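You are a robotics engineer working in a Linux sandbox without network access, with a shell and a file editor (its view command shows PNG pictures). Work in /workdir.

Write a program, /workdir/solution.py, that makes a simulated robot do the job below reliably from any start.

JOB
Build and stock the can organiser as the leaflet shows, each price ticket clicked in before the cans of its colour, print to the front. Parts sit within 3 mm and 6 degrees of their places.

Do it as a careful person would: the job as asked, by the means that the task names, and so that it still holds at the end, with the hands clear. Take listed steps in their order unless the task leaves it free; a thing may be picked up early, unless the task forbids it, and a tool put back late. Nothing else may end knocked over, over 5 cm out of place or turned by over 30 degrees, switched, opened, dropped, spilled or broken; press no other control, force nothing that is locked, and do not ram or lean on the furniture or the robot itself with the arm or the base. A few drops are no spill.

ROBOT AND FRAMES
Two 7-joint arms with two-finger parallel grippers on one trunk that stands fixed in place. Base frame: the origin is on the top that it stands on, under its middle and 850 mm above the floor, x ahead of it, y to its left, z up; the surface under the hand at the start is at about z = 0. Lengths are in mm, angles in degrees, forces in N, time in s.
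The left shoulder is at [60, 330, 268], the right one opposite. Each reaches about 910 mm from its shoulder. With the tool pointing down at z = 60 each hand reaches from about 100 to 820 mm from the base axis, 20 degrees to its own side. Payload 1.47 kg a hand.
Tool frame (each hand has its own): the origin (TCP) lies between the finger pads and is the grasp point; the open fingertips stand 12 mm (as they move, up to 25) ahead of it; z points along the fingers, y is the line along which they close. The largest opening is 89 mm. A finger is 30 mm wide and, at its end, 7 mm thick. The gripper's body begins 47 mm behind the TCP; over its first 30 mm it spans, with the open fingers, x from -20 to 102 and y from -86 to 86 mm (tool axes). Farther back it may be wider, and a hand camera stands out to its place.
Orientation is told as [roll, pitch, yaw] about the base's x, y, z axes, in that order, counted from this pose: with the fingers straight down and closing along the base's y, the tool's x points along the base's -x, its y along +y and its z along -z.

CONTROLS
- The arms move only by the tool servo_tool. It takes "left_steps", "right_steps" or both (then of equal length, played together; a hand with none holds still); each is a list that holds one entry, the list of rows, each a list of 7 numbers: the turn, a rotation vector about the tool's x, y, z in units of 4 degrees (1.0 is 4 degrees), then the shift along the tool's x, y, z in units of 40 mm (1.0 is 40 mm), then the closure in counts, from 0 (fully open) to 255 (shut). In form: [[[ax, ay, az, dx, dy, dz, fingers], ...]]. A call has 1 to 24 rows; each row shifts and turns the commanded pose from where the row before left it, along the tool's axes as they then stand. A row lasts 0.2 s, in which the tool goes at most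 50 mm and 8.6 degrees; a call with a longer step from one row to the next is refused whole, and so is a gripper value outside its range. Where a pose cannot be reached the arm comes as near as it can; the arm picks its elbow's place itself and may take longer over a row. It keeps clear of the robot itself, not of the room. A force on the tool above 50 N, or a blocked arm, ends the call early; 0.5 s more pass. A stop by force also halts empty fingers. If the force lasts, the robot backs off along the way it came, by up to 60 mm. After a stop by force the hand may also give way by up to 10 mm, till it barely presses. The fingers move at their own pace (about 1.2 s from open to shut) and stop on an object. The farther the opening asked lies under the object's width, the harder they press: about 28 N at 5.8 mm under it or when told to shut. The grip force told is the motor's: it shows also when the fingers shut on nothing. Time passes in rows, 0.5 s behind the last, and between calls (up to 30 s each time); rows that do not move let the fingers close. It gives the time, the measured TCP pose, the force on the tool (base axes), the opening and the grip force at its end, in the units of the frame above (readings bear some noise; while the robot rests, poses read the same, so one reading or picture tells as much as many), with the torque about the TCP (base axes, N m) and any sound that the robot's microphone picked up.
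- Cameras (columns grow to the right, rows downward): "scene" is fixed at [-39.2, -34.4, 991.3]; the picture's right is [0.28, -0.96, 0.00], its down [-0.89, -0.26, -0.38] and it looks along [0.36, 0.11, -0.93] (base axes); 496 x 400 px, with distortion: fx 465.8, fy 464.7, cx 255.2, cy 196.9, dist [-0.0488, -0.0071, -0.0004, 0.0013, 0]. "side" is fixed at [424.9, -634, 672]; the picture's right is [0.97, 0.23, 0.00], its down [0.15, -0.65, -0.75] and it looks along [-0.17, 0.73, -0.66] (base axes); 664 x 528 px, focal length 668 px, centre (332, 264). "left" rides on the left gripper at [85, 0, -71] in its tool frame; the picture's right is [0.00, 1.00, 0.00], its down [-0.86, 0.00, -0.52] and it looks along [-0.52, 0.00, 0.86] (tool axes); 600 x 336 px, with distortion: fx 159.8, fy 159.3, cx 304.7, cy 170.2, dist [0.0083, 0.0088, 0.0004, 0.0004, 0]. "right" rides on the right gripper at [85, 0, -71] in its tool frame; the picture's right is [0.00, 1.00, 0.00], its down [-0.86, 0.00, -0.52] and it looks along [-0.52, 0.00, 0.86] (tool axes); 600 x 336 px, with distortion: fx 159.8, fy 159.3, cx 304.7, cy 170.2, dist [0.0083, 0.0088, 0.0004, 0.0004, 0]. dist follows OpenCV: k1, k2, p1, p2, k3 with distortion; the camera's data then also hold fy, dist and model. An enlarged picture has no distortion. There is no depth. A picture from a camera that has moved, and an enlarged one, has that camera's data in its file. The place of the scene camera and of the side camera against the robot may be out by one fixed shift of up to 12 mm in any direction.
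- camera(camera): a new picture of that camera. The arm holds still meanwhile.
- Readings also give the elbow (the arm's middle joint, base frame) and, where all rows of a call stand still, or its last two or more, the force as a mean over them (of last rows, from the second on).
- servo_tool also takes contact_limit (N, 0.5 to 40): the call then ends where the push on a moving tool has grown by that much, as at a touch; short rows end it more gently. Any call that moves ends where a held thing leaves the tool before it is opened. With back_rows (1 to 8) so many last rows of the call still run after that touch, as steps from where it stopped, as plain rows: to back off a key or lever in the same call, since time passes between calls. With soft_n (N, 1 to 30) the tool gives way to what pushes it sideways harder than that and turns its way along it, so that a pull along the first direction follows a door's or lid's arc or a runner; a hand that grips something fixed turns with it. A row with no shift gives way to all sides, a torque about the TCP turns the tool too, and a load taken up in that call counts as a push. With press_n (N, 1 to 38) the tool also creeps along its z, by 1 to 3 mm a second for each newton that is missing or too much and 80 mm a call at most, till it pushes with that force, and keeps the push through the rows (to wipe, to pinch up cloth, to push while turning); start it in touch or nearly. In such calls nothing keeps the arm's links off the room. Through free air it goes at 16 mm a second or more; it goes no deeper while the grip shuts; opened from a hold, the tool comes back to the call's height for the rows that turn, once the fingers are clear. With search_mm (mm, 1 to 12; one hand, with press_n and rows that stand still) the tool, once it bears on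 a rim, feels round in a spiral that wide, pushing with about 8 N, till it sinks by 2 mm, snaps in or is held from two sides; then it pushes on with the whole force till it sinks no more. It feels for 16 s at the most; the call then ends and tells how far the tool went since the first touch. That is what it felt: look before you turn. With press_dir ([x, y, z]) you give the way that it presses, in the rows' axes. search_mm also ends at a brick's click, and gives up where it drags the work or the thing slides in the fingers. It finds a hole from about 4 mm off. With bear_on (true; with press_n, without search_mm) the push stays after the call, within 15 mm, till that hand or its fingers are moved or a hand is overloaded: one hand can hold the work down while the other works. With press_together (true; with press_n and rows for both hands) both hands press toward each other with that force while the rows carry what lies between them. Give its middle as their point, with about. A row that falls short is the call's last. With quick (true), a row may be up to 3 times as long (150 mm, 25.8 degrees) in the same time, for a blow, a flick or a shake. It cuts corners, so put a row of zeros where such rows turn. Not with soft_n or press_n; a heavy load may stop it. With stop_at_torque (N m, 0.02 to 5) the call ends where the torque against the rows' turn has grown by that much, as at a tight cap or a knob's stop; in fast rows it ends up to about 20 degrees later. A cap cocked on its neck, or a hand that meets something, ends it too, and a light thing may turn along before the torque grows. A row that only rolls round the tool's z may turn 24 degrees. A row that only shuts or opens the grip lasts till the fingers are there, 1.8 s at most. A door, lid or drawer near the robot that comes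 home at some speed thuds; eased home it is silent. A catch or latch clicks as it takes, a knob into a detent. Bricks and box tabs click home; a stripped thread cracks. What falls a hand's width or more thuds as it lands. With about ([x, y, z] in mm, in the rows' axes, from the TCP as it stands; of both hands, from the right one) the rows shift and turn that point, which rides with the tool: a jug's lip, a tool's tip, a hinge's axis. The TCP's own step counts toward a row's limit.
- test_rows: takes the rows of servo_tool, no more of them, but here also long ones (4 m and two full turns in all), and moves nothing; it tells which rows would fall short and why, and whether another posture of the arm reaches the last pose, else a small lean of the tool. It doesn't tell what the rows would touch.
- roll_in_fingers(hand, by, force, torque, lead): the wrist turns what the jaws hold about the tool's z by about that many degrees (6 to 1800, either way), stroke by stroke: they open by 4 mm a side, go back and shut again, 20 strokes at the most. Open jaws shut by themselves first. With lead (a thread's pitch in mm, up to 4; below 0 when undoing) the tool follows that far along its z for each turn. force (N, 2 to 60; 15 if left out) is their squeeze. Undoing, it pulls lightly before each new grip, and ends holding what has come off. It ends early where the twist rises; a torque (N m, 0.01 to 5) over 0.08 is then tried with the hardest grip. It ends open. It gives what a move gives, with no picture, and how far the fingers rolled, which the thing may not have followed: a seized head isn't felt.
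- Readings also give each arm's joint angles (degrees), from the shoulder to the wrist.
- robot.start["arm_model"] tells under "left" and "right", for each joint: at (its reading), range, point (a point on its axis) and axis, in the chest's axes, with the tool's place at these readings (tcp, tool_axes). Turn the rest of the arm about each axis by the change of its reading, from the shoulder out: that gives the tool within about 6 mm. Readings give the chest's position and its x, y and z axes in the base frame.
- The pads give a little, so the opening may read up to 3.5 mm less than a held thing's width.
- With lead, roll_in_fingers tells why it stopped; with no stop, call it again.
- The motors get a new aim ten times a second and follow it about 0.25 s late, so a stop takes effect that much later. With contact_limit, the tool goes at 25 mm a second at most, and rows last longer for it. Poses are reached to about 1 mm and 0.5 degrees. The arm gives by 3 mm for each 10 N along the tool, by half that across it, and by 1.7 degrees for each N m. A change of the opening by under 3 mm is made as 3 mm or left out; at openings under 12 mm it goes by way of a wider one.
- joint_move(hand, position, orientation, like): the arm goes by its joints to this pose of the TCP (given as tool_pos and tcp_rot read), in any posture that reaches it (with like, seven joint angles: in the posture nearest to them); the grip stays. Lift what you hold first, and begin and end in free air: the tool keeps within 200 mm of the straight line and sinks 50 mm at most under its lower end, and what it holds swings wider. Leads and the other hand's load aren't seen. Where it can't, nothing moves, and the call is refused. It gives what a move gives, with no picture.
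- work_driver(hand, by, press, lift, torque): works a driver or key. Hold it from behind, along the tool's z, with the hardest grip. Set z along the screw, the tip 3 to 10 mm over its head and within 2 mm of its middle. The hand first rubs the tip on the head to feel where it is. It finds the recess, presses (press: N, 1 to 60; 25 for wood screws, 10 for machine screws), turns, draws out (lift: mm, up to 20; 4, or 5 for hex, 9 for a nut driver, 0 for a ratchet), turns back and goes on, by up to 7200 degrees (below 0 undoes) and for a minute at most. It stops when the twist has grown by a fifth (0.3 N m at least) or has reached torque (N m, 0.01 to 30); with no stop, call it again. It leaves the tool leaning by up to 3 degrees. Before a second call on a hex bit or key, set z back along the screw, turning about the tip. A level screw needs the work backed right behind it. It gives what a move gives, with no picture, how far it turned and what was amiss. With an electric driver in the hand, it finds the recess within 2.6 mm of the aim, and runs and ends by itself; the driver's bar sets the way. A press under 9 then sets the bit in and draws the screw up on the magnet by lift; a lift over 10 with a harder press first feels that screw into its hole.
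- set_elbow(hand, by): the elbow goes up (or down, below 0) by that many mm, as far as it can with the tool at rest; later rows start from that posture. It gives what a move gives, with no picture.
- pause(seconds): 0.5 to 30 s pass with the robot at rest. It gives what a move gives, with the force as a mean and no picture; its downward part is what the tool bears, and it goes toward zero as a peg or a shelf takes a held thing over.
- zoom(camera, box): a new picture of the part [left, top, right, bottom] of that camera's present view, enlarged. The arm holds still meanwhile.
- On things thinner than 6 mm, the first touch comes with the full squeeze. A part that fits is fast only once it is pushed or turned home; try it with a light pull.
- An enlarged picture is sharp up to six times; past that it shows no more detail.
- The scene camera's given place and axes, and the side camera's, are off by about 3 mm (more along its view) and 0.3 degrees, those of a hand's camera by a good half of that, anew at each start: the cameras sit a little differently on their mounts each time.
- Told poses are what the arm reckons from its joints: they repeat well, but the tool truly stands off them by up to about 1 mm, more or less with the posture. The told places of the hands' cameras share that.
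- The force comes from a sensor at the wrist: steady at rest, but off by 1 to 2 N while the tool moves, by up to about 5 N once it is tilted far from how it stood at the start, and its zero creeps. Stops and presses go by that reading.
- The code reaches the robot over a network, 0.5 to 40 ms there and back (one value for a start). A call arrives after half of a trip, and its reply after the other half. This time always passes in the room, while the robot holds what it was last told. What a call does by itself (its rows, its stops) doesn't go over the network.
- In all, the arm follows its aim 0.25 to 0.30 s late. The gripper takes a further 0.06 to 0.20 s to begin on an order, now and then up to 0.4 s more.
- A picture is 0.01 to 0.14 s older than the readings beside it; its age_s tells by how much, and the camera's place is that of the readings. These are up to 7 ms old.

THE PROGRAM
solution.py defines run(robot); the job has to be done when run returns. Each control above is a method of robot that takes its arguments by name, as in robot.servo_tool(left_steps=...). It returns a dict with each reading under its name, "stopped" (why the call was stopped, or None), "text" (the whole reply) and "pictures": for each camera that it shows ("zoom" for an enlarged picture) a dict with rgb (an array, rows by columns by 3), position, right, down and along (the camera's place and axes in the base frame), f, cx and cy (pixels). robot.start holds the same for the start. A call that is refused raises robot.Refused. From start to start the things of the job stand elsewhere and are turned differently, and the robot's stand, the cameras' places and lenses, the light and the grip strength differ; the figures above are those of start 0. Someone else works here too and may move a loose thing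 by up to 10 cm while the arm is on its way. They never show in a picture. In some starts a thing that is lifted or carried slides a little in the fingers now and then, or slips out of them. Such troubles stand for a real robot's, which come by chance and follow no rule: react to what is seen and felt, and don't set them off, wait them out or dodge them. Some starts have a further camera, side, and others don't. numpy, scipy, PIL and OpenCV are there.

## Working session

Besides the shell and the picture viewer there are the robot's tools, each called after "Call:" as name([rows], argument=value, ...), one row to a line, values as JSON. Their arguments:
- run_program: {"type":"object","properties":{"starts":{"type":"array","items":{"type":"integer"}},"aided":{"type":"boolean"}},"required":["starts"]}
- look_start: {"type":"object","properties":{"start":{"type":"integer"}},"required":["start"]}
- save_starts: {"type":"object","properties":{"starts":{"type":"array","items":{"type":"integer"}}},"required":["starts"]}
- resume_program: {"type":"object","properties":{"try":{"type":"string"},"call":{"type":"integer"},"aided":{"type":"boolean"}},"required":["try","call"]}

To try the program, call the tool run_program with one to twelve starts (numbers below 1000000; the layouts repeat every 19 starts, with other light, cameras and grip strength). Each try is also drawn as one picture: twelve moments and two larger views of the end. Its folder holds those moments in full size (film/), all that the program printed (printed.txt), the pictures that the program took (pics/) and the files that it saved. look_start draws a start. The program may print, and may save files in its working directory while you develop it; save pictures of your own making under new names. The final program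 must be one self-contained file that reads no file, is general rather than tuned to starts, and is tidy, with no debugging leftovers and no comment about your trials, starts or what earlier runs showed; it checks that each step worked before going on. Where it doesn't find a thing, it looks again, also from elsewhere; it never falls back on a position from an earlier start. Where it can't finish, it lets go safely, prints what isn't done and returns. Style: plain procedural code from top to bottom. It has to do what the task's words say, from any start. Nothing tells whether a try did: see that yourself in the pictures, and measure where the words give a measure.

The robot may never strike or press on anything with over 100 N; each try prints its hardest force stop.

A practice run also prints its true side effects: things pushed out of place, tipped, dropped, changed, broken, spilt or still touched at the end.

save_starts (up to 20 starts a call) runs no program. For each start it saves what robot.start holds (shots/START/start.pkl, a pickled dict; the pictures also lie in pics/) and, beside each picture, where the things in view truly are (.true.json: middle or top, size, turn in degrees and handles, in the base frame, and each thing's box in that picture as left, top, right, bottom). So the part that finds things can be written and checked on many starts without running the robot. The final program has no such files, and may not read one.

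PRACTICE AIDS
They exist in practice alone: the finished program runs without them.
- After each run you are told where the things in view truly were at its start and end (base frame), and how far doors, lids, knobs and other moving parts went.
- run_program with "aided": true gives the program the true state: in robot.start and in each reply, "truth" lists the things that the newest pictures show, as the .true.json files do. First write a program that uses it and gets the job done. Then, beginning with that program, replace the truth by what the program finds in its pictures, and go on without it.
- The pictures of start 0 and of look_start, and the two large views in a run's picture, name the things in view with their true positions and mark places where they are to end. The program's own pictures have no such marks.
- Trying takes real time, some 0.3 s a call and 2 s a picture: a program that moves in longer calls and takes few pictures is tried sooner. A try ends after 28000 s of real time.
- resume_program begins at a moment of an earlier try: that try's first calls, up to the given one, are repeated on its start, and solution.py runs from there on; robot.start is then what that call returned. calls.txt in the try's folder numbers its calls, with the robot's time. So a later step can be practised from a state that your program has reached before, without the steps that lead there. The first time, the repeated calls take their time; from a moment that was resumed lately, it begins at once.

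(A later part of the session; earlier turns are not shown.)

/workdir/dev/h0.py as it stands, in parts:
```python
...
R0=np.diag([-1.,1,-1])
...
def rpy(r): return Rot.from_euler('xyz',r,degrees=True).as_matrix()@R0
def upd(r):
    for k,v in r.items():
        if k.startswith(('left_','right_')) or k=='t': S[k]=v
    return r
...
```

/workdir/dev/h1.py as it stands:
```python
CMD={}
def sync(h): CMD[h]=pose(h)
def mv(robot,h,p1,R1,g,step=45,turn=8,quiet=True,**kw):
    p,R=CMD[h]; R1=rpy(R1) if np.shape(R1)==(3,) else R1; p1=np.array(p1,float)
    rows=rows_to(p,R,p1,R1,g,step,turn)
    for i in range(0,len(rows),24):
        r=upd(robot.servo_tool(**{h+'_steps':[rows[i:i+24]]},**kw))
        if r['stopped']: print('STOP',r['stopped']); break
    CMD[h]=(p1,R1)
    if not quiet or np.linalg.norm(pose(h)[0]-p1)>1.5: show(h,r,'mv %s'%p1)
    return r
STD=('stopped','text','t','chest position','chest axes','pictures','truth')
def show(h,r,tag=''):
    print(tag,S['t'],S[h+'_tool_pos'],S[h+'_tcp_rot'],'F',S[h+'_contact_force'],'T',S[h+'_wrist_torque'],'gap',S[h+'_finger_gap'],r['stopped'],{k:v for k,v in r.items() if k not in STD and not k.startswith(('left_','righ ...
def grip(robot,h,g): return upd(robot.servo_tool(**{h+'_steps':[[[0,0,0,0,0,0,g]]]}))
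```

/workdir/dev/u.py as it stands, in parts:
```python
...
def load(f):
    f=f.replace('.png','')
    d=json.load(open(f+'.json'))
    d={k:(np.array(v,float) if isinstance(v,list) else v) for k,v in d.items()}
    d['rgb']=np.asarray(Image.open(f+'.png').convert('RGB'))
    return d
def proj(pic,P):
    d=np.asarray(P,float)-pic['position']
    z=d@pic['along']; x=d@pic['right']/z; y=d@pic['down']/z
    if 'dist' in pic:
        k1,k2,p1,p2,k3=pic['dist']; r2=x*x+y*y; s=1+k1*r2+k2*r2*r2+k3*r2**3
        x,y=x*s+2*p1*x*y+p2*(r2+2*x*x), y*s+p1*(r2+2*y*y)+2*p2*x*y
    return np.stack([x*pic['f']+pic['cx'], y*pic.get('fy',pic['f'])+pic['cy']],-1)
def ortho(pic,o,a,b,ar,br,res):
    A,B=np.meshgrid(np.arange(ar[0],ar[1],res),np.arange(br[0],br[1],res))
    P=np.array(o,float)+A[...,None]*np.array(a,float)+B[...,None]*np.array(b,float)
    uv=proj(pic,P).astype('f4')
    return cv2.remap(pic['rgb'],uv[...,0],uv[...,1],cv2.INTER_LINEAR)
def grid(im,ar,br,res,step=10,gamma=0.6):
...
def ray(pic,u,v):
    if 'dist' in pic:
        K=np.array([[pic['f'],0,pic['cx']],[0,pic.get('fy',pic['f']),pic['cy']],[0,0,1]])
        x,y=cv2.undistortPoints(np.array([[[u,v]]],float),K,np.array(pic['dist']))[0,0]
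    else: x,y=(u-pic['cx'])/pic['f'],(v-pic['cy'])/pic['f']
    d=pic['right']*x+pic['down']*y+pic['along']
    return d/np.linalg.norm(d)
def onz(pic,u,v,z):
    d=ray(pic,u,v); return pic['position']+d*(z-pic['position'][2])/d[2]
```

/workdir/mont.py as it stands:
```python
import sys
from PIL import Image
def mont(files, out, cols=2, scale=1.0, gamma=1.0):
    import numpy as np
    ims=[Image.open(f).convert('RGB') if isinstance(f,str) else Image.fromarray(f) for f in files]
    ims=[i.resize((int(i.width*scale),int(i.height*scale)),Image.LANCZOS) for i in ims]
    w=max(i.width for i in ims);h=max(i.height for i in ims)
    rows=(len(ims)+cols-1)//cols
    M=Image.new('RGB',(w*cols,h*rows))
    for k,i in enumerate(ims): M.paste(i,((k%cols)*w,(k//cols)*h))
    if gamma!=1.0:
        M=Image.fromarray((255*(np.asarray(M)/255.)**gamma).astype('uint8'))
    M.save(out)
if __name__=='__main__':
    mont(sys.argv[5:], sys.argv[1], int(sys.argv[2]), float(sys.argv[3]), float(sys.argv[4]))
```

```bash
cd /workdir; R=$(ls -d runs/* | tail -1); cut -c1-420 $R/printed.txt | grep -v ^zoom | head -70
```

```text
===== [355, 223, 72] (8, 33) (0, 0)
mv [355. 223.  72.] 4.4 [354.7, 223.4, 72.2] [0.0, 0.0, 0.1] F [0.2, 0.2, -0.3] T [-0.01, 0.02, 0.02] gap 22.3 None {}
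grip 5.7 [354.6, 223.3, 72.0] [-0.1, 0.0, 0.0] F [0.0, -0.1, -0.3] T [-0.07, -0.01, -0.01] gap 4.1 None {}
mv [294.65399248  90.08196486 180.        ] 8.2 [293.1, 90.1, 179.7] [0.0, 0.0, 0.6] F [0.4, 0.5, -0.6] T [-0.06, 0.1, 0.01] gap 4.1 None {}
mv [294.65399248  90.08196486  89.        ] 9.4 [294.8, 90.0, 89.2] [0.0, 0.1, 0.6] F [-0.2, 0.4, -0.1] T [-0.05, -0.03, 0.0] gap 4.1 None {}
search 27.4 [292.5, 90.7, 72.7] [-0.4, 0.2, -1.4] F [-4.0, 0.1, 10.0] T [0.02, -0.03, 0.86] gap 4.9 None {'the left tool went since the first touch': [-1.6, 0.9, -1.0]}
press 18 28.9 [292.5, 90.7, 72.7] [-0.3, 0.2, -1.4] F [-6.8, 2.9, 17.5] T [0.1, -0.14, 0.85] gap 4.9 None {}
press 25 30.5 [292.6, 90.6, 72.7] [-0.3, 0.2, -1.4] F [-8.5, 4.6, 23.4] T [0.1, 0.18, 0.85] gap 4.9 None {}
press 32 32.0 [292.8, 90.8, 71.7] [-0.3, 0.1, -1.3] F [-10.7, 6.9, 31.2] T [0.2, 0.2, 0.86] gap 4.9 None {}
press 38 33.5 [294.8, 90.6, 65.4] [-0.2, -0.2, -1.1] F [-6.8, 9.4, 32.5] T [0.24, 0.05, 0.85] gap 4.9 None {}
pause 34.6 [294.8, 90.6, 65.4] [-0.2, -0.2, -1.1] F [-6.6, 9.3, 32.5] T [0.27, 0.09, 0.86] gap 4.9 None {}
open 36.2 [294.6, 90.9, 65.3] [-0.2, -0.1, -1.3] F [0.3, 0.5, 0.0] T [-0.07, 0.04, 0.0] gap 22.9 None {}
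mv [294.65399248  90.08196486 180.        ] 37.5 [293.2, 90.4, 166.2] [0.0, 0.5, -1.1] F [0.1, 0.6, -0.1] T [-0.09, 0.02, 0.0] gap 22.9 None {}
===== [355, 279, 72] (8, -33) (0, 2)
mv [355. 279.  72.] 40.9 [354.3, 279.6, 72.8] [0.0, -0.1, 0.0] F [-0.2, 1.0, -0.7] T [-0.14, -0.02, 0.0] gap 22.9 None {}
grip 42.3 [354.4, 279.5, 72.9] [0.0, -0.2, 0.0] F [0.1, 0.1, -0.2] T [-0.12, 0.06, -0.03] gap 4.1 None {}
mv [295.32418666  26.08547402 180.        ] 45.9 [296.4, 27.5, 180.2] [-0.1, -0.3, 0.6] F [0.0, 0.3, -0.2] T [-0.04, 0.0, 0.01] gap 4.1 None {}
mv [295.32418666  26.08547402  89.        ] 47.8 [296.3, 26.4, 90.0] [-0.1, -0.4, 0.6] F [0.2, 0.6, -0.5] T [-0.09, 0.02, 0.0] gap 4.1 None {}
search 53.7 [293.6, 25.6, 74.5] [-0.7, -0.4, 0.9] F [-0.5, 1.0, 1.9] T [-0.05, 0.16, -0.03] gap 4.1 stopped in row 2 (left hand): it sank and bears again, or is held from two sides; the commanded pose is now the measured one {'the left tool went since the first touch': [-3.4, 0.1, -10.2], 'stopped in row 2 (left hand)': 'it sank and bears again, or is held from two sides; the commanded pose is now the measured one'}
press 18 55.2 [294.0, 24.6, 74.7] [-0.4, -0.4, 0.9] F [-5.4, 6.5, 17.5] T [0.24, 0.01, 0.04] gap 4.1 None {}
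press 25 56.7 [294.0, 24.5, 74.6] [-0.5, -0.4, 0.9] F [-6.3, 7.7, 23.3] T [0.28, 0.01, 0.05] gap 4.1 None {}
press 32 58.3 [294.3, 24.0, 73.8] [-0.3, -0.5, 0.8] F [-8.9, 10.2, 31.2] T [0.39, 0.22, -0.01] gap 4.1 None {}
press 38 59.8 [295.5, 24.2, 67.8] [-0.3, -0.6, 0.9] F [-6.7, 12.0, 32.3] T [0.45, 0.11, -0.07] gap 4.1 None {}
pause 60.8 [295.5, 24.2, 67.8] [-0.3, -0.6, 0.9] F [-6.5, 12.0, 32.3] T [0.45, 0.12, -0.08] gap 4.1 None {}
open 62.9 [295.3, 24.5, 67.6] [-0.2, -0.6, 0.8] F [0.1, 0.6, -0.4] T [-0.1, 0.01, 0.0] gap 22.9 None {}
mv [295.32418666  26.08547402 180.        ] 64.0 [294.4, 27.8, 166.6] [-0.7, 0.2, 0.8] F [-0.2, 0.8, -0.1] T [-0.12, -0.03, 0.0] gap 22.9 None {}
===== [355, 335, 72] (8, 99) (2, 0)
mv [355. 335.  72.] 67.8 [354.8, 335.3, 72.9] [0.2, 0.3, -0.2] F [-0.2, 0.6, 0.1] T [-0.09, -0.04, 0.0] gap 22.9 None {}
grip 69.2 [355.6, 335.2, 72.6] [0.2, 0.3, -0.1] F [0.0, -0.1, -0.1] T [-0.13, -0.04, 0.04] gap 4.1 None {}
mv [295.96274507 156.09928961  89.        ] 74.5 [295.8, 155.9, 88.5] [0.3, 0.1, 0.5] F [0.3, 1.0, -0.4] T [-0.16, 0.04, 0.0] gap 4.1 None {}
search 81.4 [292.9, 157.4, 74.5] [-0.5, 0.0, 1.0] F [0.1, 0.6, 0.9] T [-0.1, 0.01, 0.01] gap 4.1 stopped in row 2 (left hand): it sank and bears again, or is held from two sides; the commanded pose is now the measured one {'the left tool went since the first touch': [-3.7, 1.6, -10.2], 'stopped in row 2 (left hand)': 'it sank and bears again, or is held from two sides; the commanded pose is now the measured one'}
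press 18 82.9 [293.4, 156.4, 74.5] [-0.3, 0.0, 0.9] F [-6.1, 5.1, 17.5] T [0.09, 0.2, -0.03] gap 4.1 None {}
press 25 84.5 [293.7, 156.1, 74.5] [-0.2, 0.0, 0.8] F [-8.4, 6.6, 25.0] T [0.18, 0.23, -0.04] gap 4.1 None {}
press 32 86.0 [293.9, 156.0, 74.3] [-0.2, -0.1, 0.8] F [-9.1, 7.4, 31.4] T [0.26, 0.27, -0.08] gap 4.1 None {}
press 38 87.5 [295.6, 156.2, 67.4] [-0.1, -0.3, 0.8] F [-6.4, 10.2, 32.0] T [0.27, 0.19, -0.11] gap 4.1 None {}
pause 88.5 [295.6, 156.2, 67.4] [-0.2, -0.3, 0.8] F [-6.4, 10.0, 32.1] T [0.29, 0.19, -0.12] gap 4.1 None {}
open 90.2 [295.2, 156.5, 67.2] [-0.1, -0.3, 0.8] F [0.2, 0.8, 0.3] T [-0.12, 0.04, 0.0] gap 22.9 None {}
mv [295.96274507 156.09928961 180.        ] 91.3 [294.5, 157.1, 168.4] [-0.8, 0.2, 0.8] F [0.3, 0.7, 0.2] T [-0.1, 0.05, 0.0] gap 22.9 None {}
===== [250, 235, 85] (62, 0) (0, 0)
mv [250. 235.  85.] 96.1 [249.4, 235.6, 84.1] [0.1, -0.4, 90.0] F [0.2, 0.3, 0.1] T [-0.05, 0.03, 0.0] gap 22.9 None {}
grip 97.5 [249.4, 235.6, 84.0] [0.1, -0.3, 90.0] F [0.2, 0.4, 0.1] T [-0.05, 0.02, -0.01] gap 4.1 None {}
mv [348.9966005   57.64925062 102.        ] 101.3 [348.7, 57.8, 100.5] [0.2, -0.1, 90.5] F [0.2, 0.4, 0.3] T [-0.06, 0.03, 0.0] gap 4.1 None {}
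search 119.3 [348.1, 58.4, 85.8] [0.0, -0.2, 90.9] F [-1.1, 2.5, 10.1] T [0.19, 0.05, 0.0] gap 4.1 None {'the left tool went since the first touch': [-0.6, 0.1, -0.3]}
press 18 120.8 [348.6, 58.5, 85.7] [0.3, 0.0, 90.8] F [-3.4, 3.8, 16.3] T [0.09, 0.24, -0.11] gap 4.1 None {}
press 25 122.3 [348.9, 58.3, 85.7] [0.3, 0.0, 90.8] F [-5.3, 7.4, 24.1] T [0.22, 0.33, -0.13] gap 4.1 None {}
press 32 123.9 [349.5, 58.0, 84.6] [0.5, 0.0, 90.8] F [-8.4, 8.3, 32.1] T [0.08, 0.52, -0.09] gap 4.1 None {}
press 38 125.4 [349.0, 56.7, 78.3] [0.4, 0.2, 90.8] F [-8.7, 7.3, 32.7] T [0.01, 0.54, -0.03] gap 4.1 None {}
pause 126.4 [348.9, 56.7, 78.1] [0.4, 0.2, 90.7] F [-8.6, 7.0, 32.7] T [0.05, 0.52, -0.03] gap 4.1 None {}
open 128.5 [348.5, 56.7, 78.0] [0.5, 0.2, 90.7] F [0.4, 0.8, 0.1] T [-0.1, 0.06, 0.01] gap 22.9 None {}
mv [348.9966005   57.64925062 180.        ] 129.6 [347.0, 59.6, 166.3] [-0.5, -0.5, 91.1] F [0.3, 0.3, 0.2] T [-0.05, 0.04, -0.01] gap 22.9 None {}
===== [250, 307, 85] (62, 66) (1.5, 1.5)
mv [250. 307.  85.] 133.3 [250.6, 306.3, 85.3] [0.2, 0.2, 89.9] F [0.4, 0.4, 0.2] T [-0.06, 0.06, 0.0] gap 22.9 None {}
grip 134.7 [249.9, 306.0, 85.0] [0.4, 0.1, 89.9] F [-1.1, 0.2, 0.2] T [-0.04, 0.15, 0.01] gap 4.1 None {}
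mv [349.78967283 125.16125722 102.        ] 138.4 [349.8, 125.1, 102.0] [0.1, 0.1, 90.5] F [0.3, 0.8, -0.1] T [-0.12, 0.04, 0.0] gap 4.1 None {}
search 145.2 [347.4, 124.2, 86.6] [0.4, 0.4, 90.5] F [-0.1, 0.2, 0.8] T [-0.04, 0.07, 0.01] gap 4.1 stopped in row 2 (left hand): it sank and bears again, or is held from two sides; the commanded pose is now the measured one {'the left tool went since the first touch': [-2.9, -0.8, -10.2], 'stopped in row 2 (left hand)': 'it sank and bears again, or is held from two sides; the commanded pose is now the measured one'}
press 18 146.7 [348.6, 123.7, 86.7] [0.7, 0.5, 90.7] F [-4.4, 5.4, 17.0] T [-0.09, 0.33, 0.05] gap 4.1 None {}
press 25 148.2 [348.9, 123.6, 86.6] [0.8, 0.6, 90.7] F [-6.1, 6.1, 23.4] T [-0.1, 0.46, 0.1] gap 4.1 None {}
press 32 149.8 [349.1, 123.3, 86.2] [0.8, 0.7, 90.7] F [-7.6, 8.8, 30.9] T [0.09, 0.56, 0.05] gap 4.1 None {}
press 38 151.3 [349.0, 122.1, 79.6] [0.9, 0.8, 90.6] F [-9.6, 6.3, 33.0] T [-0.01, 0.66, 0.05] gap 4.1 None {}
pause 152.3 [348.9, 122.0, 79.4] [0.9, 0.8, 90.6] F [-9.5, 6.0, 33.1] T [-0.02, 0.67, 0.06] gap 4.1 None {}
open 154.4 [348.2, 122.1, 79.4] [0.9, 0.7, 90.7] F [0.0, 0.4, 0.2] T [-0.06, 0.0, 0.01] gap 22.9 None {}
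mv [349.78967283 125.16125722 180.        ] 155.5 [348.2, 126.8, 166.5] [-0.6, -0.5, 90.6] F [0.4, 0.5, 0.2] T [-0.07, 0.04, 0.0] gap 22.9 None {}
===== [205, 235, 60] (-54, 0) (0, 0)
STOP stopped in row 1 (left hand): the arm was blocked; the commanded pose is now the measured one
mv [205. 235. 105.] 158.5 [207.6, 236.6, 181.5] [-0.5, 0.4, 90.2] F [0.0, 0.3, 0.3] T [-0.04, 0.01, 0.0] gap 22.9 stopped in row 1 (left hand): the arm was blocked; the commanded pose is now the measured one {'the left forearm leant on something, up to 39 N': '', 'hardest press of base, trunk or arm so far': '38 N', 'stops so far': 1, 'stopped in row 1 (left hand)': 'the arm was blocked; the commanded pose is now the
mv [205. 235.  60.] 159.3 [207.8, 236.9, 136.2] [-0.4, 0.4, 90.3] F [0.3, 0.4, 0.0] T [-0.05, 0.07, 0.01] gap 22.9 None {'hardest press of base, trunk or arm so far': '38 N', 'stops so far': 1}
grip 160.4 [207.5, 236.7, 136.3] [-0.4, 0.4, 90.3] F [0.3, 0.5, 0.3] T [-0.07, 0.04, 0.0] gap 0.0 None {'hardest press of base, trunk or arm so far': '38 N', 'stops so far': 1}
STOP stopped in row 3 (left hand): the arm was blocked; the commanded pose is now the measured one
mv [205. 235. 180.] 162.4 [200.2, 247.0, 201.9] [-0.6, 0.7, 90.6] F [0.3, 0.7, 0.3] T [-0.09, 0.04, 0.0] gap 0.0 stopped in row 3 (left hand): the arm was blocked; the commanded pose is now the measured one {'the left forearm leant on something, up to 29 N': '', 'hardest press of base, trunk or arm so far': '38 N', 'stops so far': 2, 'stopped in row 3 (left hand)': 'the arm was blocked; the commanded pose is now the 
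STOP stopped in row 2 (left hand): the arm was blocked (forearm on something outside); the commanded pose is now the measured one
```

```bash
cd /workdir; R=runs/007_start0; ls $R/film; python3 -c "
from PIL import Image
print(Image.open('$R/film.png').size, Image.open('$R/film/'+__import__('os').listdir('$R/film')[0]).size)"; python3 mont.py v/a.png 1 0.75 0.8 $R/film.png
```

```text
00_0s.png
01_27s.png
02_39s.png
03_54s.png
04_66s.png
05_81s.png
06_88s.png
07_100s.png
08_126s.png
09_145s.png
10_164s.png
11_174s.png
(1280, 1000) (640, 400)
```

View /workdir/v/a.png

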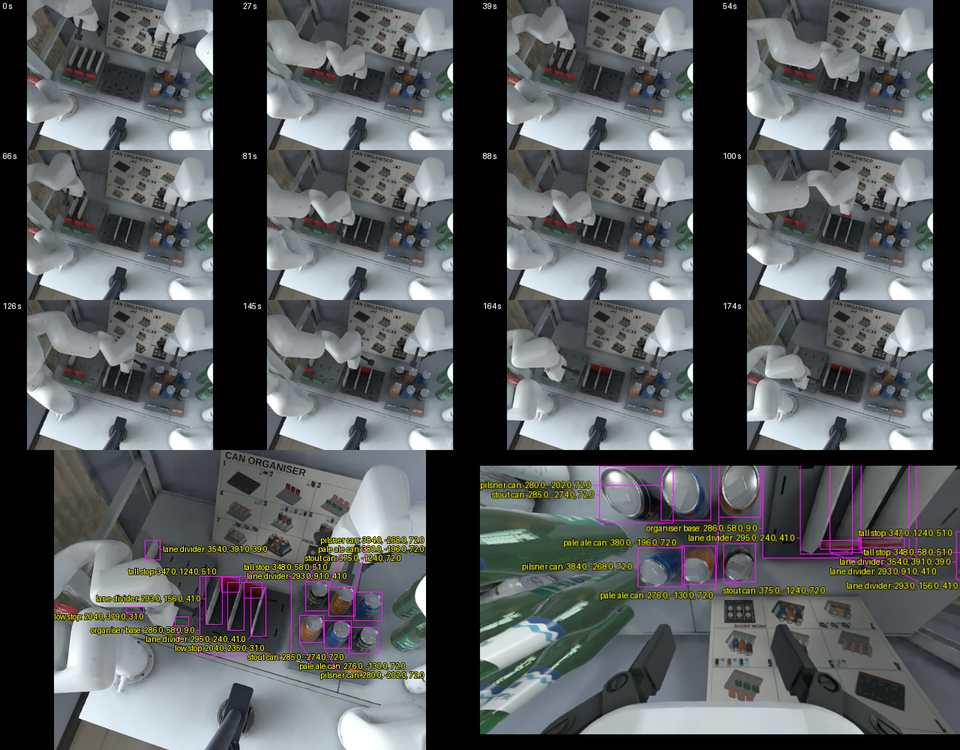

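```bash
cd /workdir; cat >> dev/u.py <<'EOF'
SH={0:(0,0),1:(0,0),2:(0,0),3:(0,200),4:(0,200),5:(50,50),6:(50,200),7:(0,50),8:(0,200),9:(0,100),10:(0,150),11:(50,50),12:(0,150),13:(0,200),14:(0,50),15:(50,200),16:(0,200),17:(0,200),18:(0,0)}
import pickle
def shot(s,cam,world=False):
    p=dict(pickle.load(open(f'/workdir/shots/{s}/start.pkl','rb'))['pictures'][cam])
    if world: p['position']=p['position']-np.array([*SH[s%19],0])
    return p
EOF
python3 - <<'EOF'
import sys; sys.path[:0]=['dev','.']
from u import *; from mont import mont
ar=(-620,620); br=(-750,100); res=1.35
ims=[]
for s,c in ((10,'scene'),(17,'scene')):
    ims.append(grid(ortho(shot(s,c,True),[0,0,0],[0,-1,0],[-1,0,0],ar,br,res),ar,br,res,50))
mont(ims,'v/a.png',2)
EOF
```

```text
(no output)
```

View /workdir/v/a.png

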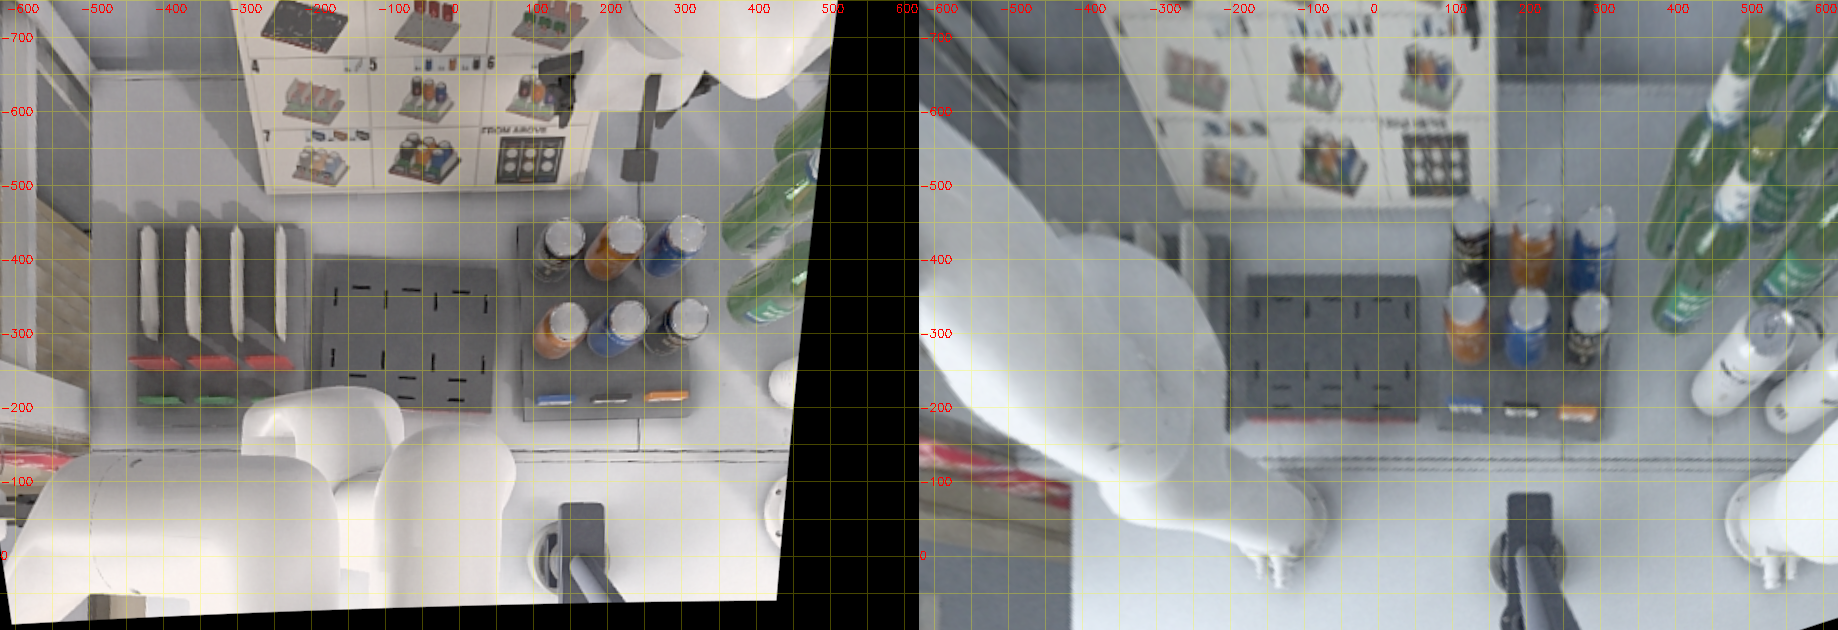

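```bash
cd /workdir; cat >> dev/h1.py <<'EOF'
def jm(robot,h,p,R,like=None):
    if np.shape(R)==(3,): R=rpy(R)
    o=Rot.from_matrix(R@R0.T).as_euler('xyz',degrees=True)
    t=time.time()
    kw={} if like is None else {'like':[float(v) for v in like]}
    try:
        r=upd(robot.joint_move(hand=h,position=list(map(float,p)),orientation=list(map(float,o)),**kw))
        print('jm',h,p,np.round(o,1),'->',r[h+'_tool_pos'],r[h+'_tcp_rot'],r[h+'_joint angles'],r['stopped'],r['t'],'real %.1f'%(time.time()-t),{k:v for k,v in r.items() if k not in STD and not k.startswith(('left_','right_')) and 'allow' not in k})
        CMD[h]=(np.array(p,float),R)
    except robot.Refused as e: print('refused',e)
def look(d,up=(0,0,1)):
    d=np.array(d,float); d/=np.linalg.norm(d); u=np.array(up,float); u=u-d*(u@d); u/=np.linalg.norm(u)
    x=-0.518*d+0.855*u; z=0.855*d+0.518*u
    return np.c_[x,np.cross(z,x),z]/np.linalg.norm(x)
EOF
cat dev/h0.py dev/h1.py > solution.py; cat >> solution.py <<'EOF'
def run(robot):
    upd(robot.start); sync('left'); sync('right')
    h='right'
    mv(robot,h,[400,100,330],[0,0,-90],0,quiet=False)
    for p,o in (([380,200,330],[0,-75,-90]),([380,100,480],[0,-75,-90]),([250,150,400],[0,-90,-90]),([250,150,400],[0,-90,-45]),([350,50,420],[0,-100,-135]),([350,50,330],[0,-60,-180])):
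        R=Rot.from_euler('z',o[2],degrees=True).as_matrix()@Rot.from_euler('y',-o[1],degrees=True).as_matrix()@R0
        jm(robot,h,p,R)
        robot.camera(camera=h)
    robot.camera(camera='side')
    robot.camera(camera='left')
EOF
```

```text
(no output)
```

Call:
run_program(starts=[4])

```text
start 4: the program ran to its end; ended at 17 s after 15 calls; force stops 0; side effects: none; picture: runs/008_start4/film.png
truly, at the start (base frame, mm): organiser base middle [259.0, 265.0, 9.0], turned -88.0 degrees; lane divider middle [355.0, 591.0, 39.0], turned 0.0 degrees; lane divider middle [355.0, 535.0, 39.0], turned 0.0 degrees; lane divider middle [355.0, 479.0, 39.0], turned 0.0 degrees; lane divider middle [355.0, 423.0, 39.0], turned 0.0 degrees; low stop middle [205.0, 579.0, 31.0], turned -90.0 degrees; low stop middle [205.0, 507.0, 31.0], turned -90.0 degrees; low stop middle [205.0, 435.0, 31.0], turned -90.0 degrees; tall stop middle [250.0, 579.0, 49.0], turned -90.0 degrees; tall stop middle [250.0, 507.0, 49.0], turned -90.0 degrees; tall stop middle [250.0, 435.0, 49.0], turned -90.0 degrees; stout can middle [280.0, -79.0, 72.0], turned 0.0 degrees; stout can middle [364.0, 76.0, 72.0], turned -8.0 degrees; pale ale can middle [280.0, 65.0, 72.0], turned 25.0 degrees; pale ale can middle [380.0, -7.0, 72.0], turned 0.0 degrees; pilsner can middle [280.0, -7.0, 72.0], turned 50.0 degrees
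truly, at the end (base frame, mm): organiser base middle [259.0, 265.0, 9.0], turned -88.0 degrees; lane divider middle [355.0, 591.0, 39.0], turned 0.0 degrees; lane divider middle [355.0, 535.0, 39.0], turned 0.0 degrees; lane divider middle [355.0, 479.0, 39.0], turned 0.0 degrees; lane divider middle [355.0, 423.0, 39.0], turned 0.0 degrees; low stop middle [205.0, 579.0, 31.0], turned -90.0 degrees; low stop middle [205.0, 507.0, 31.0], turned -90.0 degrees; low stop middle [205.0, 435.0, 31.0], turned -90.0 degrees; tall stop middle [250.0, 579.0, 49.0], turned -90.0 degrees; tall stop middle [250.0, 507.0, 49.0], turned -90.0 degrees; tall stop middle [250.0, 435.0, 49.0], turned -90.0 degrees; stout can middle [280.0, -79.0, 72.0], turned 0.0 degrees; stout can middle [364.0, 76.0, 72.0], turned -8.0 degrees; pale ale can middle [280.0, 65.0, 72.0], turned 25.0 degrees; pale ale can middle [380.0, -7.0, 72.0], turned 0.0 degrees; pilsner can middle [280.0, -7.0, 72.0], turned 50.0 degrees
mv [400. 100. 330.] 3.0 [399.9, 99.5, 330.0] [0.1, -0.2, -90.2] F [0.0, 0.1, -0.1] T [-0.02, 0.01, 0.0] gap 88.7 None {}
jm right [380, 200, 330] [ -0.  75. -90.] -> [380.2, 199.5, 330.0] [0.0, 74.8, -90.2] [38.7, 3.0, 11.3, 120.2, 106.3, 40.0, -123.9] None 5.9 real 5.3 {}
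jm right [380, 100, 480] [ -0.  75. -90.] -> [379.7, 99.2, 480.6] [0.2, 75.1, -90.0] [57.0, -18.7, -15.0, 122.6, 78.3, 44.3, -95.6] None 7.3 real 2.2 {}
jm right [250, 150, 400] [90. 90.  0.] -> [250.0, 150.1, 399.8] [122.3, 90.0, 32.2] [52.5, -22.8, 5.8, 142.7, 129.8, 43.7, -136.4] None 9.1 real 2.2 {}
jm right [250, 150, 400] [45. 90.  0.] -> [250.4, 150.2, 399.6] [163.3, 90.0, 118.0] [18.7, 5.7, 21.4, 116.6, 85.8, 93.0, -122.0] None 10.9 real 2.5 {}
jm right [350, 50, 420] [180.  80.  45.] -> [349.5, 50.0, 419.7] [-179.4, 79.9, 45.9] [-8.8, -64.3, 60.0, 149.3, 175.2, 32.9, -122.6] None 13.5 real 4.5 {}
jm right [350, 50, 330] [   0.   60. -180.] -> [349.8, 49.8, 330.7] [-0.1, 60.0, 179.7] [103.2, 15.1, -24.0, 107.2, 118.2, -64.6, -67.5] None 16.5 real 4.4 {}
```

```bash
cd /workdir; R=$(ls -d runs/* | tail -1); ls $R/pics/*png | tr '\n' ' ';  python3 mont.py v/b.png 3 1.0 0.8 $(ls $R/pics/*right.png | tail -n +2)
```

```text
runs/008_start4/pics/000_left.png runs/008_start4/pics/000_right.png runs/008_start4/pics/000_scene.png runs/008_start4/pics/000_side.png runs/008_start4/pics/004_right.png runs/008_start4/pics/006_right.png runs/008_start4/pics/008_right.png runs/008_start4/pics/010_right.png runs/008_start4/pics/013_right.png runs/008_start4/pics/015_right.png runs/008_start4/pics/016_side.png runs/008_start4/pics/017_left.png 
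```

View /workdir/v/b.png

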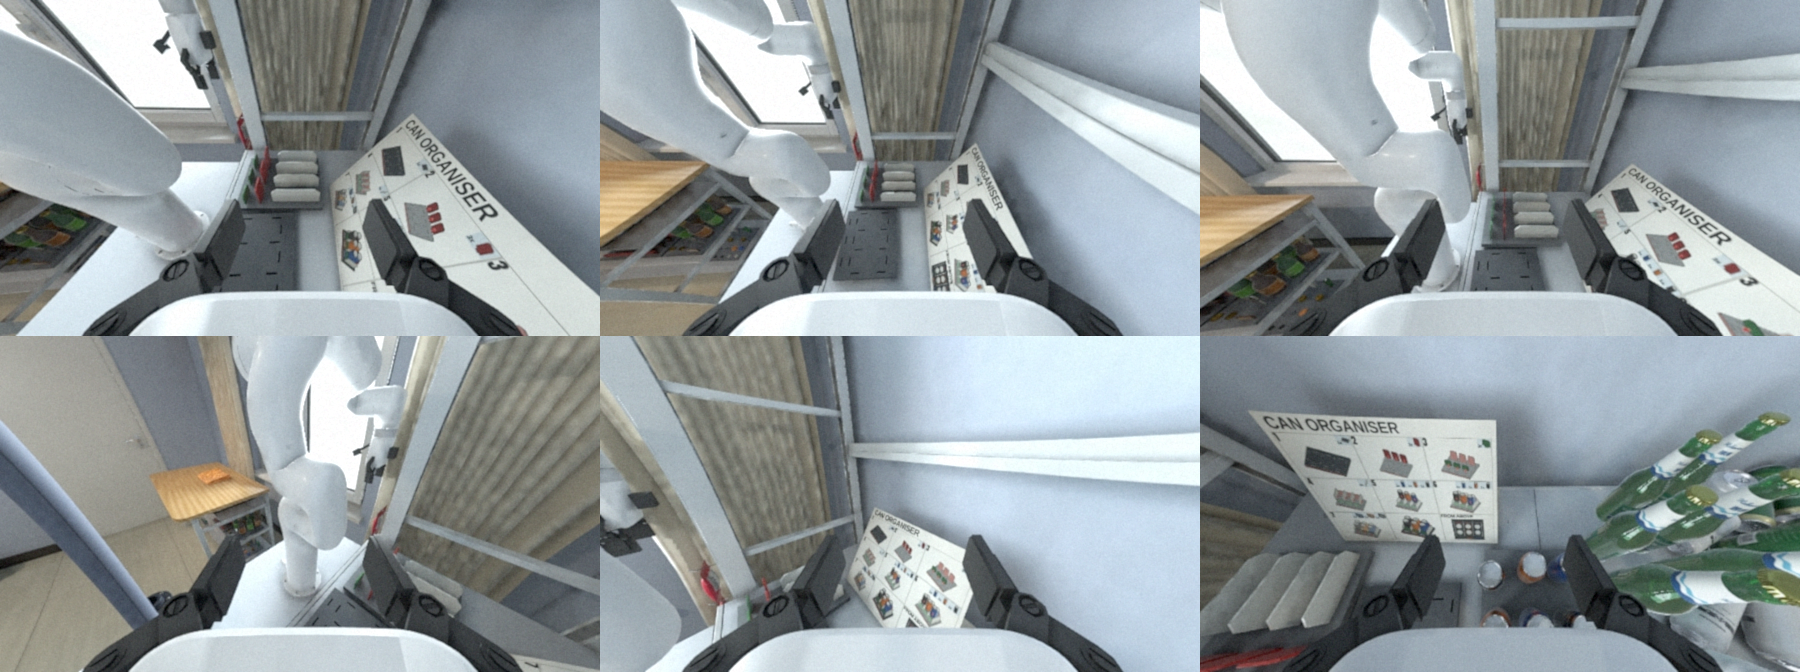

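```bash
cd /workdir; cat >> dev/u.py <<'EOF'
def tri(obs):
    A=np.zeros((3,3));b=np.zeros(3)
    for pic,u,v in obs:
        d=ray(pic,u,v); M=np.eye(3)-np.outer(d,d); A+=M; b+=M@pic['position']
    return np.linalg.solve(A,b)
def onp(pic,u,v,ax,val):
    d=ray(pic,u,v); return pic['position']+d*(val-pic['position'][ax])/d[ax]
EOF
python3 - <<'EOF'
import sys; sys.path[:0]=['dev','.']
from u import *; from mont import mont
np.set_printoptions(precision=0,suppress=True)
P='runs/008_start4/pics/'
a,b,c,d,e,f=[load(P+n+'_right') for n in ('004','006','008','010','013','015')]
for p in (a,b,c,d,e,f): p['position']=p['position']-[0,200,0]
print('leaflet TL',tri([(a,409,114),(b,375,143),(c,433,164),(e,271,171),(f,49,75)]))
TL=tri([(a,409,114),(b,375,143),(c,433,164),(e,271,171),(f,49,75)])
print('leaflet TR',onz(f,296,85,TL[2]),'BR',onz(f,297,207,5))
print('upper bar front',tri([(c,297,22),(e,64,50)]),'rear',tri([(c,438,22),(e,241,78)]))
print('lower bar front',tri([(a,262,118),(b,271,135),(c,298,163),(d,408,185),(e,147,216)]),'rear',tri([(a,372,117),(b,355,136),(c,389,163),(e,254,183)]))
print('rail',tri([(b,386,57),(c,423,80),(e,252,114)]))
print('rail right',onp(e,599,98,0,640),onp(e,599,150,0,640))
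print('post edges',onp(c,284,100,1,495),onp(c,297,100,1,495), onp(c,270,100,1,560))
print('bottle1 top',onz(f,505,101,290),onz(f,492,160,290),onz(f,575,83,290))
s0=shot(0,'side',True); s15=shot(15,'side',True); s3=shot(3,'scene',True); s17=shot(17,'scene',True)
print('caps',tri([(s0,305,460),(s15,(905-630)/.95,(1403-1002)/.95)]),tri([(s0,452,478),(s15,(1047-630)/.95,(1415-1002)/.95)]))
ar=(-300,750); br=(-900,60); res=1.5
ims=[grid(ortho(p,[0,500,0],[1,0,0],[0,0,-1],ar,br,res),ar,br,res,50,0.9) for p in (c,e)]
mont(ims,'v/a.png',2)
EOF
```

```text
leaflet TL [603. 274. 270.]
leaflet TR [ 593. -136.  270.] BR [ 456. -129.    5.]
upper bar front [229. 472. 605.] rear [636. 514. 610.]
lower bar front [227. 496. 147.] rear [627. 508. 139.]
rail [642. 481. 466.]
rail right [ 640. -283.  496.] [ 640. -301.  445.]
post edges [176. 495. 406.] [222. 495. 406.] [113. 560. 398.]
bottle1 top [ 521. -419.  290.] [ 427. -353.  290.] [ 551. -520.  290.]
caps [ 343. -395.  270.] [ 441. -390.  277.]
```

View /workdir/v/a.png

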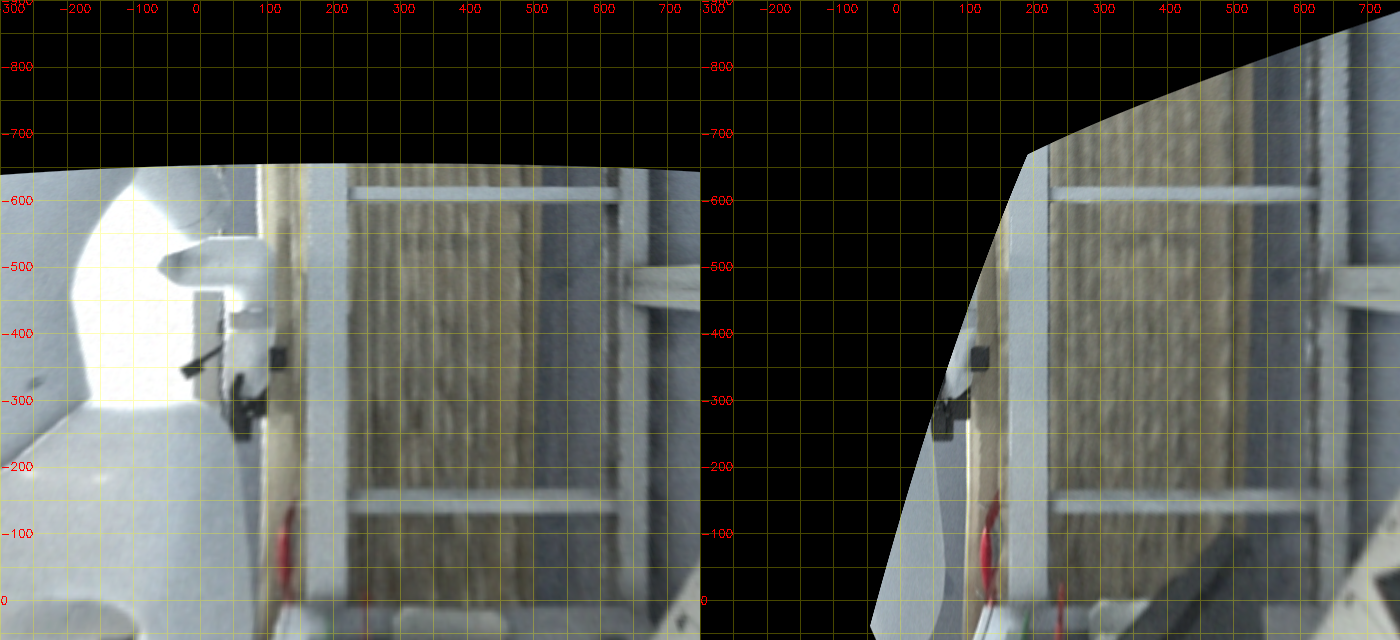

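```bash
cd /workdir; cat > dev/k0.py <<'EOF'
import numpy as np
from scipy.spatial.transform import Rotation as Rot
def chain(m,chest,q):
    T=np.eye(4); out=[]
    for p,a,d in zip(m['point'],m['axis'],np.array(q)-m['at']):
        a=np.array(a)/np.linalg.norm(a); p=np.array(p)+chest
        R=Rot.from_rotvec(a*np.radians(d)).as_matrix(); M=np.eye(4); M[:3,:3]=R; M[:3,3]=p-R@p
        T=T@M; out.append((T[:3,:3]@p+T[:3,3],T[:3,:3]@a,T.copy()))
    return out,T[:3,:3]@(np.array(m['tcp'])+chest)+T[:3,3],T[:3,:3]@np.array(m['tool_axes']).T
EOF
python3 - <<'EOF'
import sys; sys.path[:0]=['dev','.']
from u import *; from k0 import *
np.set_printoptions(precision=3,suppress=True)
for s in (0,9):
  st=pickle.load(open(f'shots/{s}/start.pkl','rb'))
  for h in ('left','right'):
    o,p,R=chain(st['arm_model'][h],np.array([0,0,268.]),np.zeros(7))
    print(h); print(np.array([np.r_[a,b] for a,b,_ in o]) if s==0 else ''); print(p,R.ravel())
EOF
```

```text
left
[[  60.     330.     268.       0.       0.      -1.   ]
 [  60.     330.     268.      -0.       1.       0.   ]
 [  60.024  330.043  561.029    0.       0.      -1.   ]
 [ 112.57   329.994  561.044   -0.       1.      -0.   ]
 [  35.085  330.04   903.529   -0.      -0.      -1.   ]
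 [  35.085  330.04   903.529   -0.       1.      -0.   ]
 [ -40.862  329.995 1000.614    0.      -0.      -1.   ]]
[ -40.852  330.038 1150.414] [-1.  0. -0. -0. -1.  0. -0.  0.  1.]
right
[[  60.    -330.     268.       0.       0.       1.   ]
 [  60.    -330.     268.      -0.       1.       0.   ]
 [  60.008 -329.976  561.052    0.       0.       1.   ]
 [ 112.516 -330.035  561.044   -0.       1.      -0.   ]
 [  35.033 -330.017  903.56     0.       0.       1.   ]
 [  35.033 -330.017  903.56    -0.       1.       0.   ]
 [ -40.885 -329.999 1000.578    0.      -0.       1.   ]]
[ -40.806 -330.    1150.378] [-1. -0.  0.  0. -1. -0.  0. -0.  1.]
left

[ -40.817  330.006 1150.403] [-1.  0.  0. -0. -1.  0.  0.  0.  1.]
right

[ -41.02  -330.038 1150.289] [-1.  0. -0. -0. -1.  0. -0.  0.  1.]
```

```bash
cd /workdir; cat > dev/k1.py <<'EOF'
import numpy as np
from scipy.spatial.transform import Rotation as Rot
PT=np.array([[0,0,0],[0,0,0],[0,0,293],[52.5,0,293],[-25,0,635.5],[-25,0,635.5],[-101,0,732.5]])
def links(h,q):
    s=1 if h=='right' else -1
    T=np.eye(4); T[:3,3]=[60,-330*s,268]; out=[T]
    for i in range(7):
        a=np.array([0,0,s]) if i%2==0 else np.array([0,1,0])
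        R=Rot.from_rotvec(a*np.radians(q[i])).as_matrix(); M=np.eye(4); M[:3,:3]=R; M[:3,3]=PT[i]-R@PT[i]
        T=T@M; out.append(T)
    return out
CAPS=[(0,(0,0,-250),(0,0,-60),50),
(1,(0,-5,0),(0,60,0),50),
(2,(0,85,0),(0,85,70),50),(2,(0,85,70),(0,0,170),50),(2,(0,0,170),(0,0,200),46),
(3,(0,0,200),(52,-70,293),46),
(4,(52,-30,293),(52,20,293),46),(4,(52,0,293),(-25,0,390),46),(4,(-25,0,390),(-25,0,460),44),
(5,(-25,0,460),(-25,-65,560),42),(5,(-25,-65,560),(-25,-70,635),38),
(6,(-25,-30,635),(-25,20,635),40),(6,(-25,0,635),(-101,0,640),40),(6,(-101,0,630),(-101,0,730),40)]
def spheres(h,q,caps=None):
    L=links(h,q); out=[]
    for k,a,b,r in caps or CAPS:
        a=np.array(a,float);b=np.array(b,float); n=int(np.ceil(np.linalg.norm(b-a)/25))+1
        for t in np.linspace(0,1,n):
            p=a+(b-a)*t; out.append((*(L[k][:3,:3]@p+L[k][:3,3]),r,k))
    return np.array(out)
EOF
cat > dev/ov.py <<'EOF'
import sys; sys.path[:0]=['dev','.']
from u import *; from k1 import *; from mont import mont
COL=[(255,0,0),(0,200,0),(0,0,255),(255,160,0),(255,0,255),(0,200,200),(120,60,0)]
def draw(pic,qs):
    im=pic['rgb'].copy()
    for h,q in qs.items():
        sp=spheres(h,q)
        for k in range(7):
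            m=np.zeros(im.shape[:2],'u1')
            for s in sp[sp[:,4]==k]:
                d=s[:3]-pic['position']; D=np.linalg.norm(d); d/=D
                if D<s[3]*1.3: continue
                e=np.cross(d,[.1,.2,1]); e/=np.linalg.norm(e); f=np.cross(d,e); t=np.linspace(0,6.28,20)[:,None]
                r=s[3]/np.sqrt(1-(s[3]/D)**2); P=s[:3]+r*(np.cos(t)*e+np.sin(t)*f)
                dd=P-pic['position']
                if (dd@pic['along']/np.linalg.norm(dd,axis=1)).min()<(0.35 if pic['f']<200 else .6): continue
                cv2.fillConvexPoly(m,proj(pic,P).astype('i4'),1)
            c,_=cv2.findContours(m,cv2.RETR_EXTERNAL,cv2.CHAIN_APPROX_SIMPLE); cv2.drawContours(im,c,-1,COL[k],1)
    return im
ims=[]
for s,c in ((13,'scene'),(3,'scene'),(12,'scene'),(3,'side'),(9,'side'),(4,'side')):
    st=pickle.load(open(f'shots/{s}/start.pkl','rb'))
    im=draw(st['pictures'][c],{h:st[h+'_joint angles'] for h in ('left','right')})
    ims.append(cv2.resize(im,(600,480),interpolation=cv2.INTER_AREA if c=='side' else cv2.INTER_CUBIC))
st=pickle.load(open(f'shots/4/start.pkl','rb'))
for n in ('006','008','010'):
    ims.append(draw(load(f'runs/008_start4/pics/{n}_right'),{'left':st['left_joint angles']}))
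mont(ims,'v/a.png',3)
Image.open('v/a.png').crop((0,0,1800,1296)).save('v/a.png')
EOF
python3 dev/ov.py
```

```text
(no output)
```

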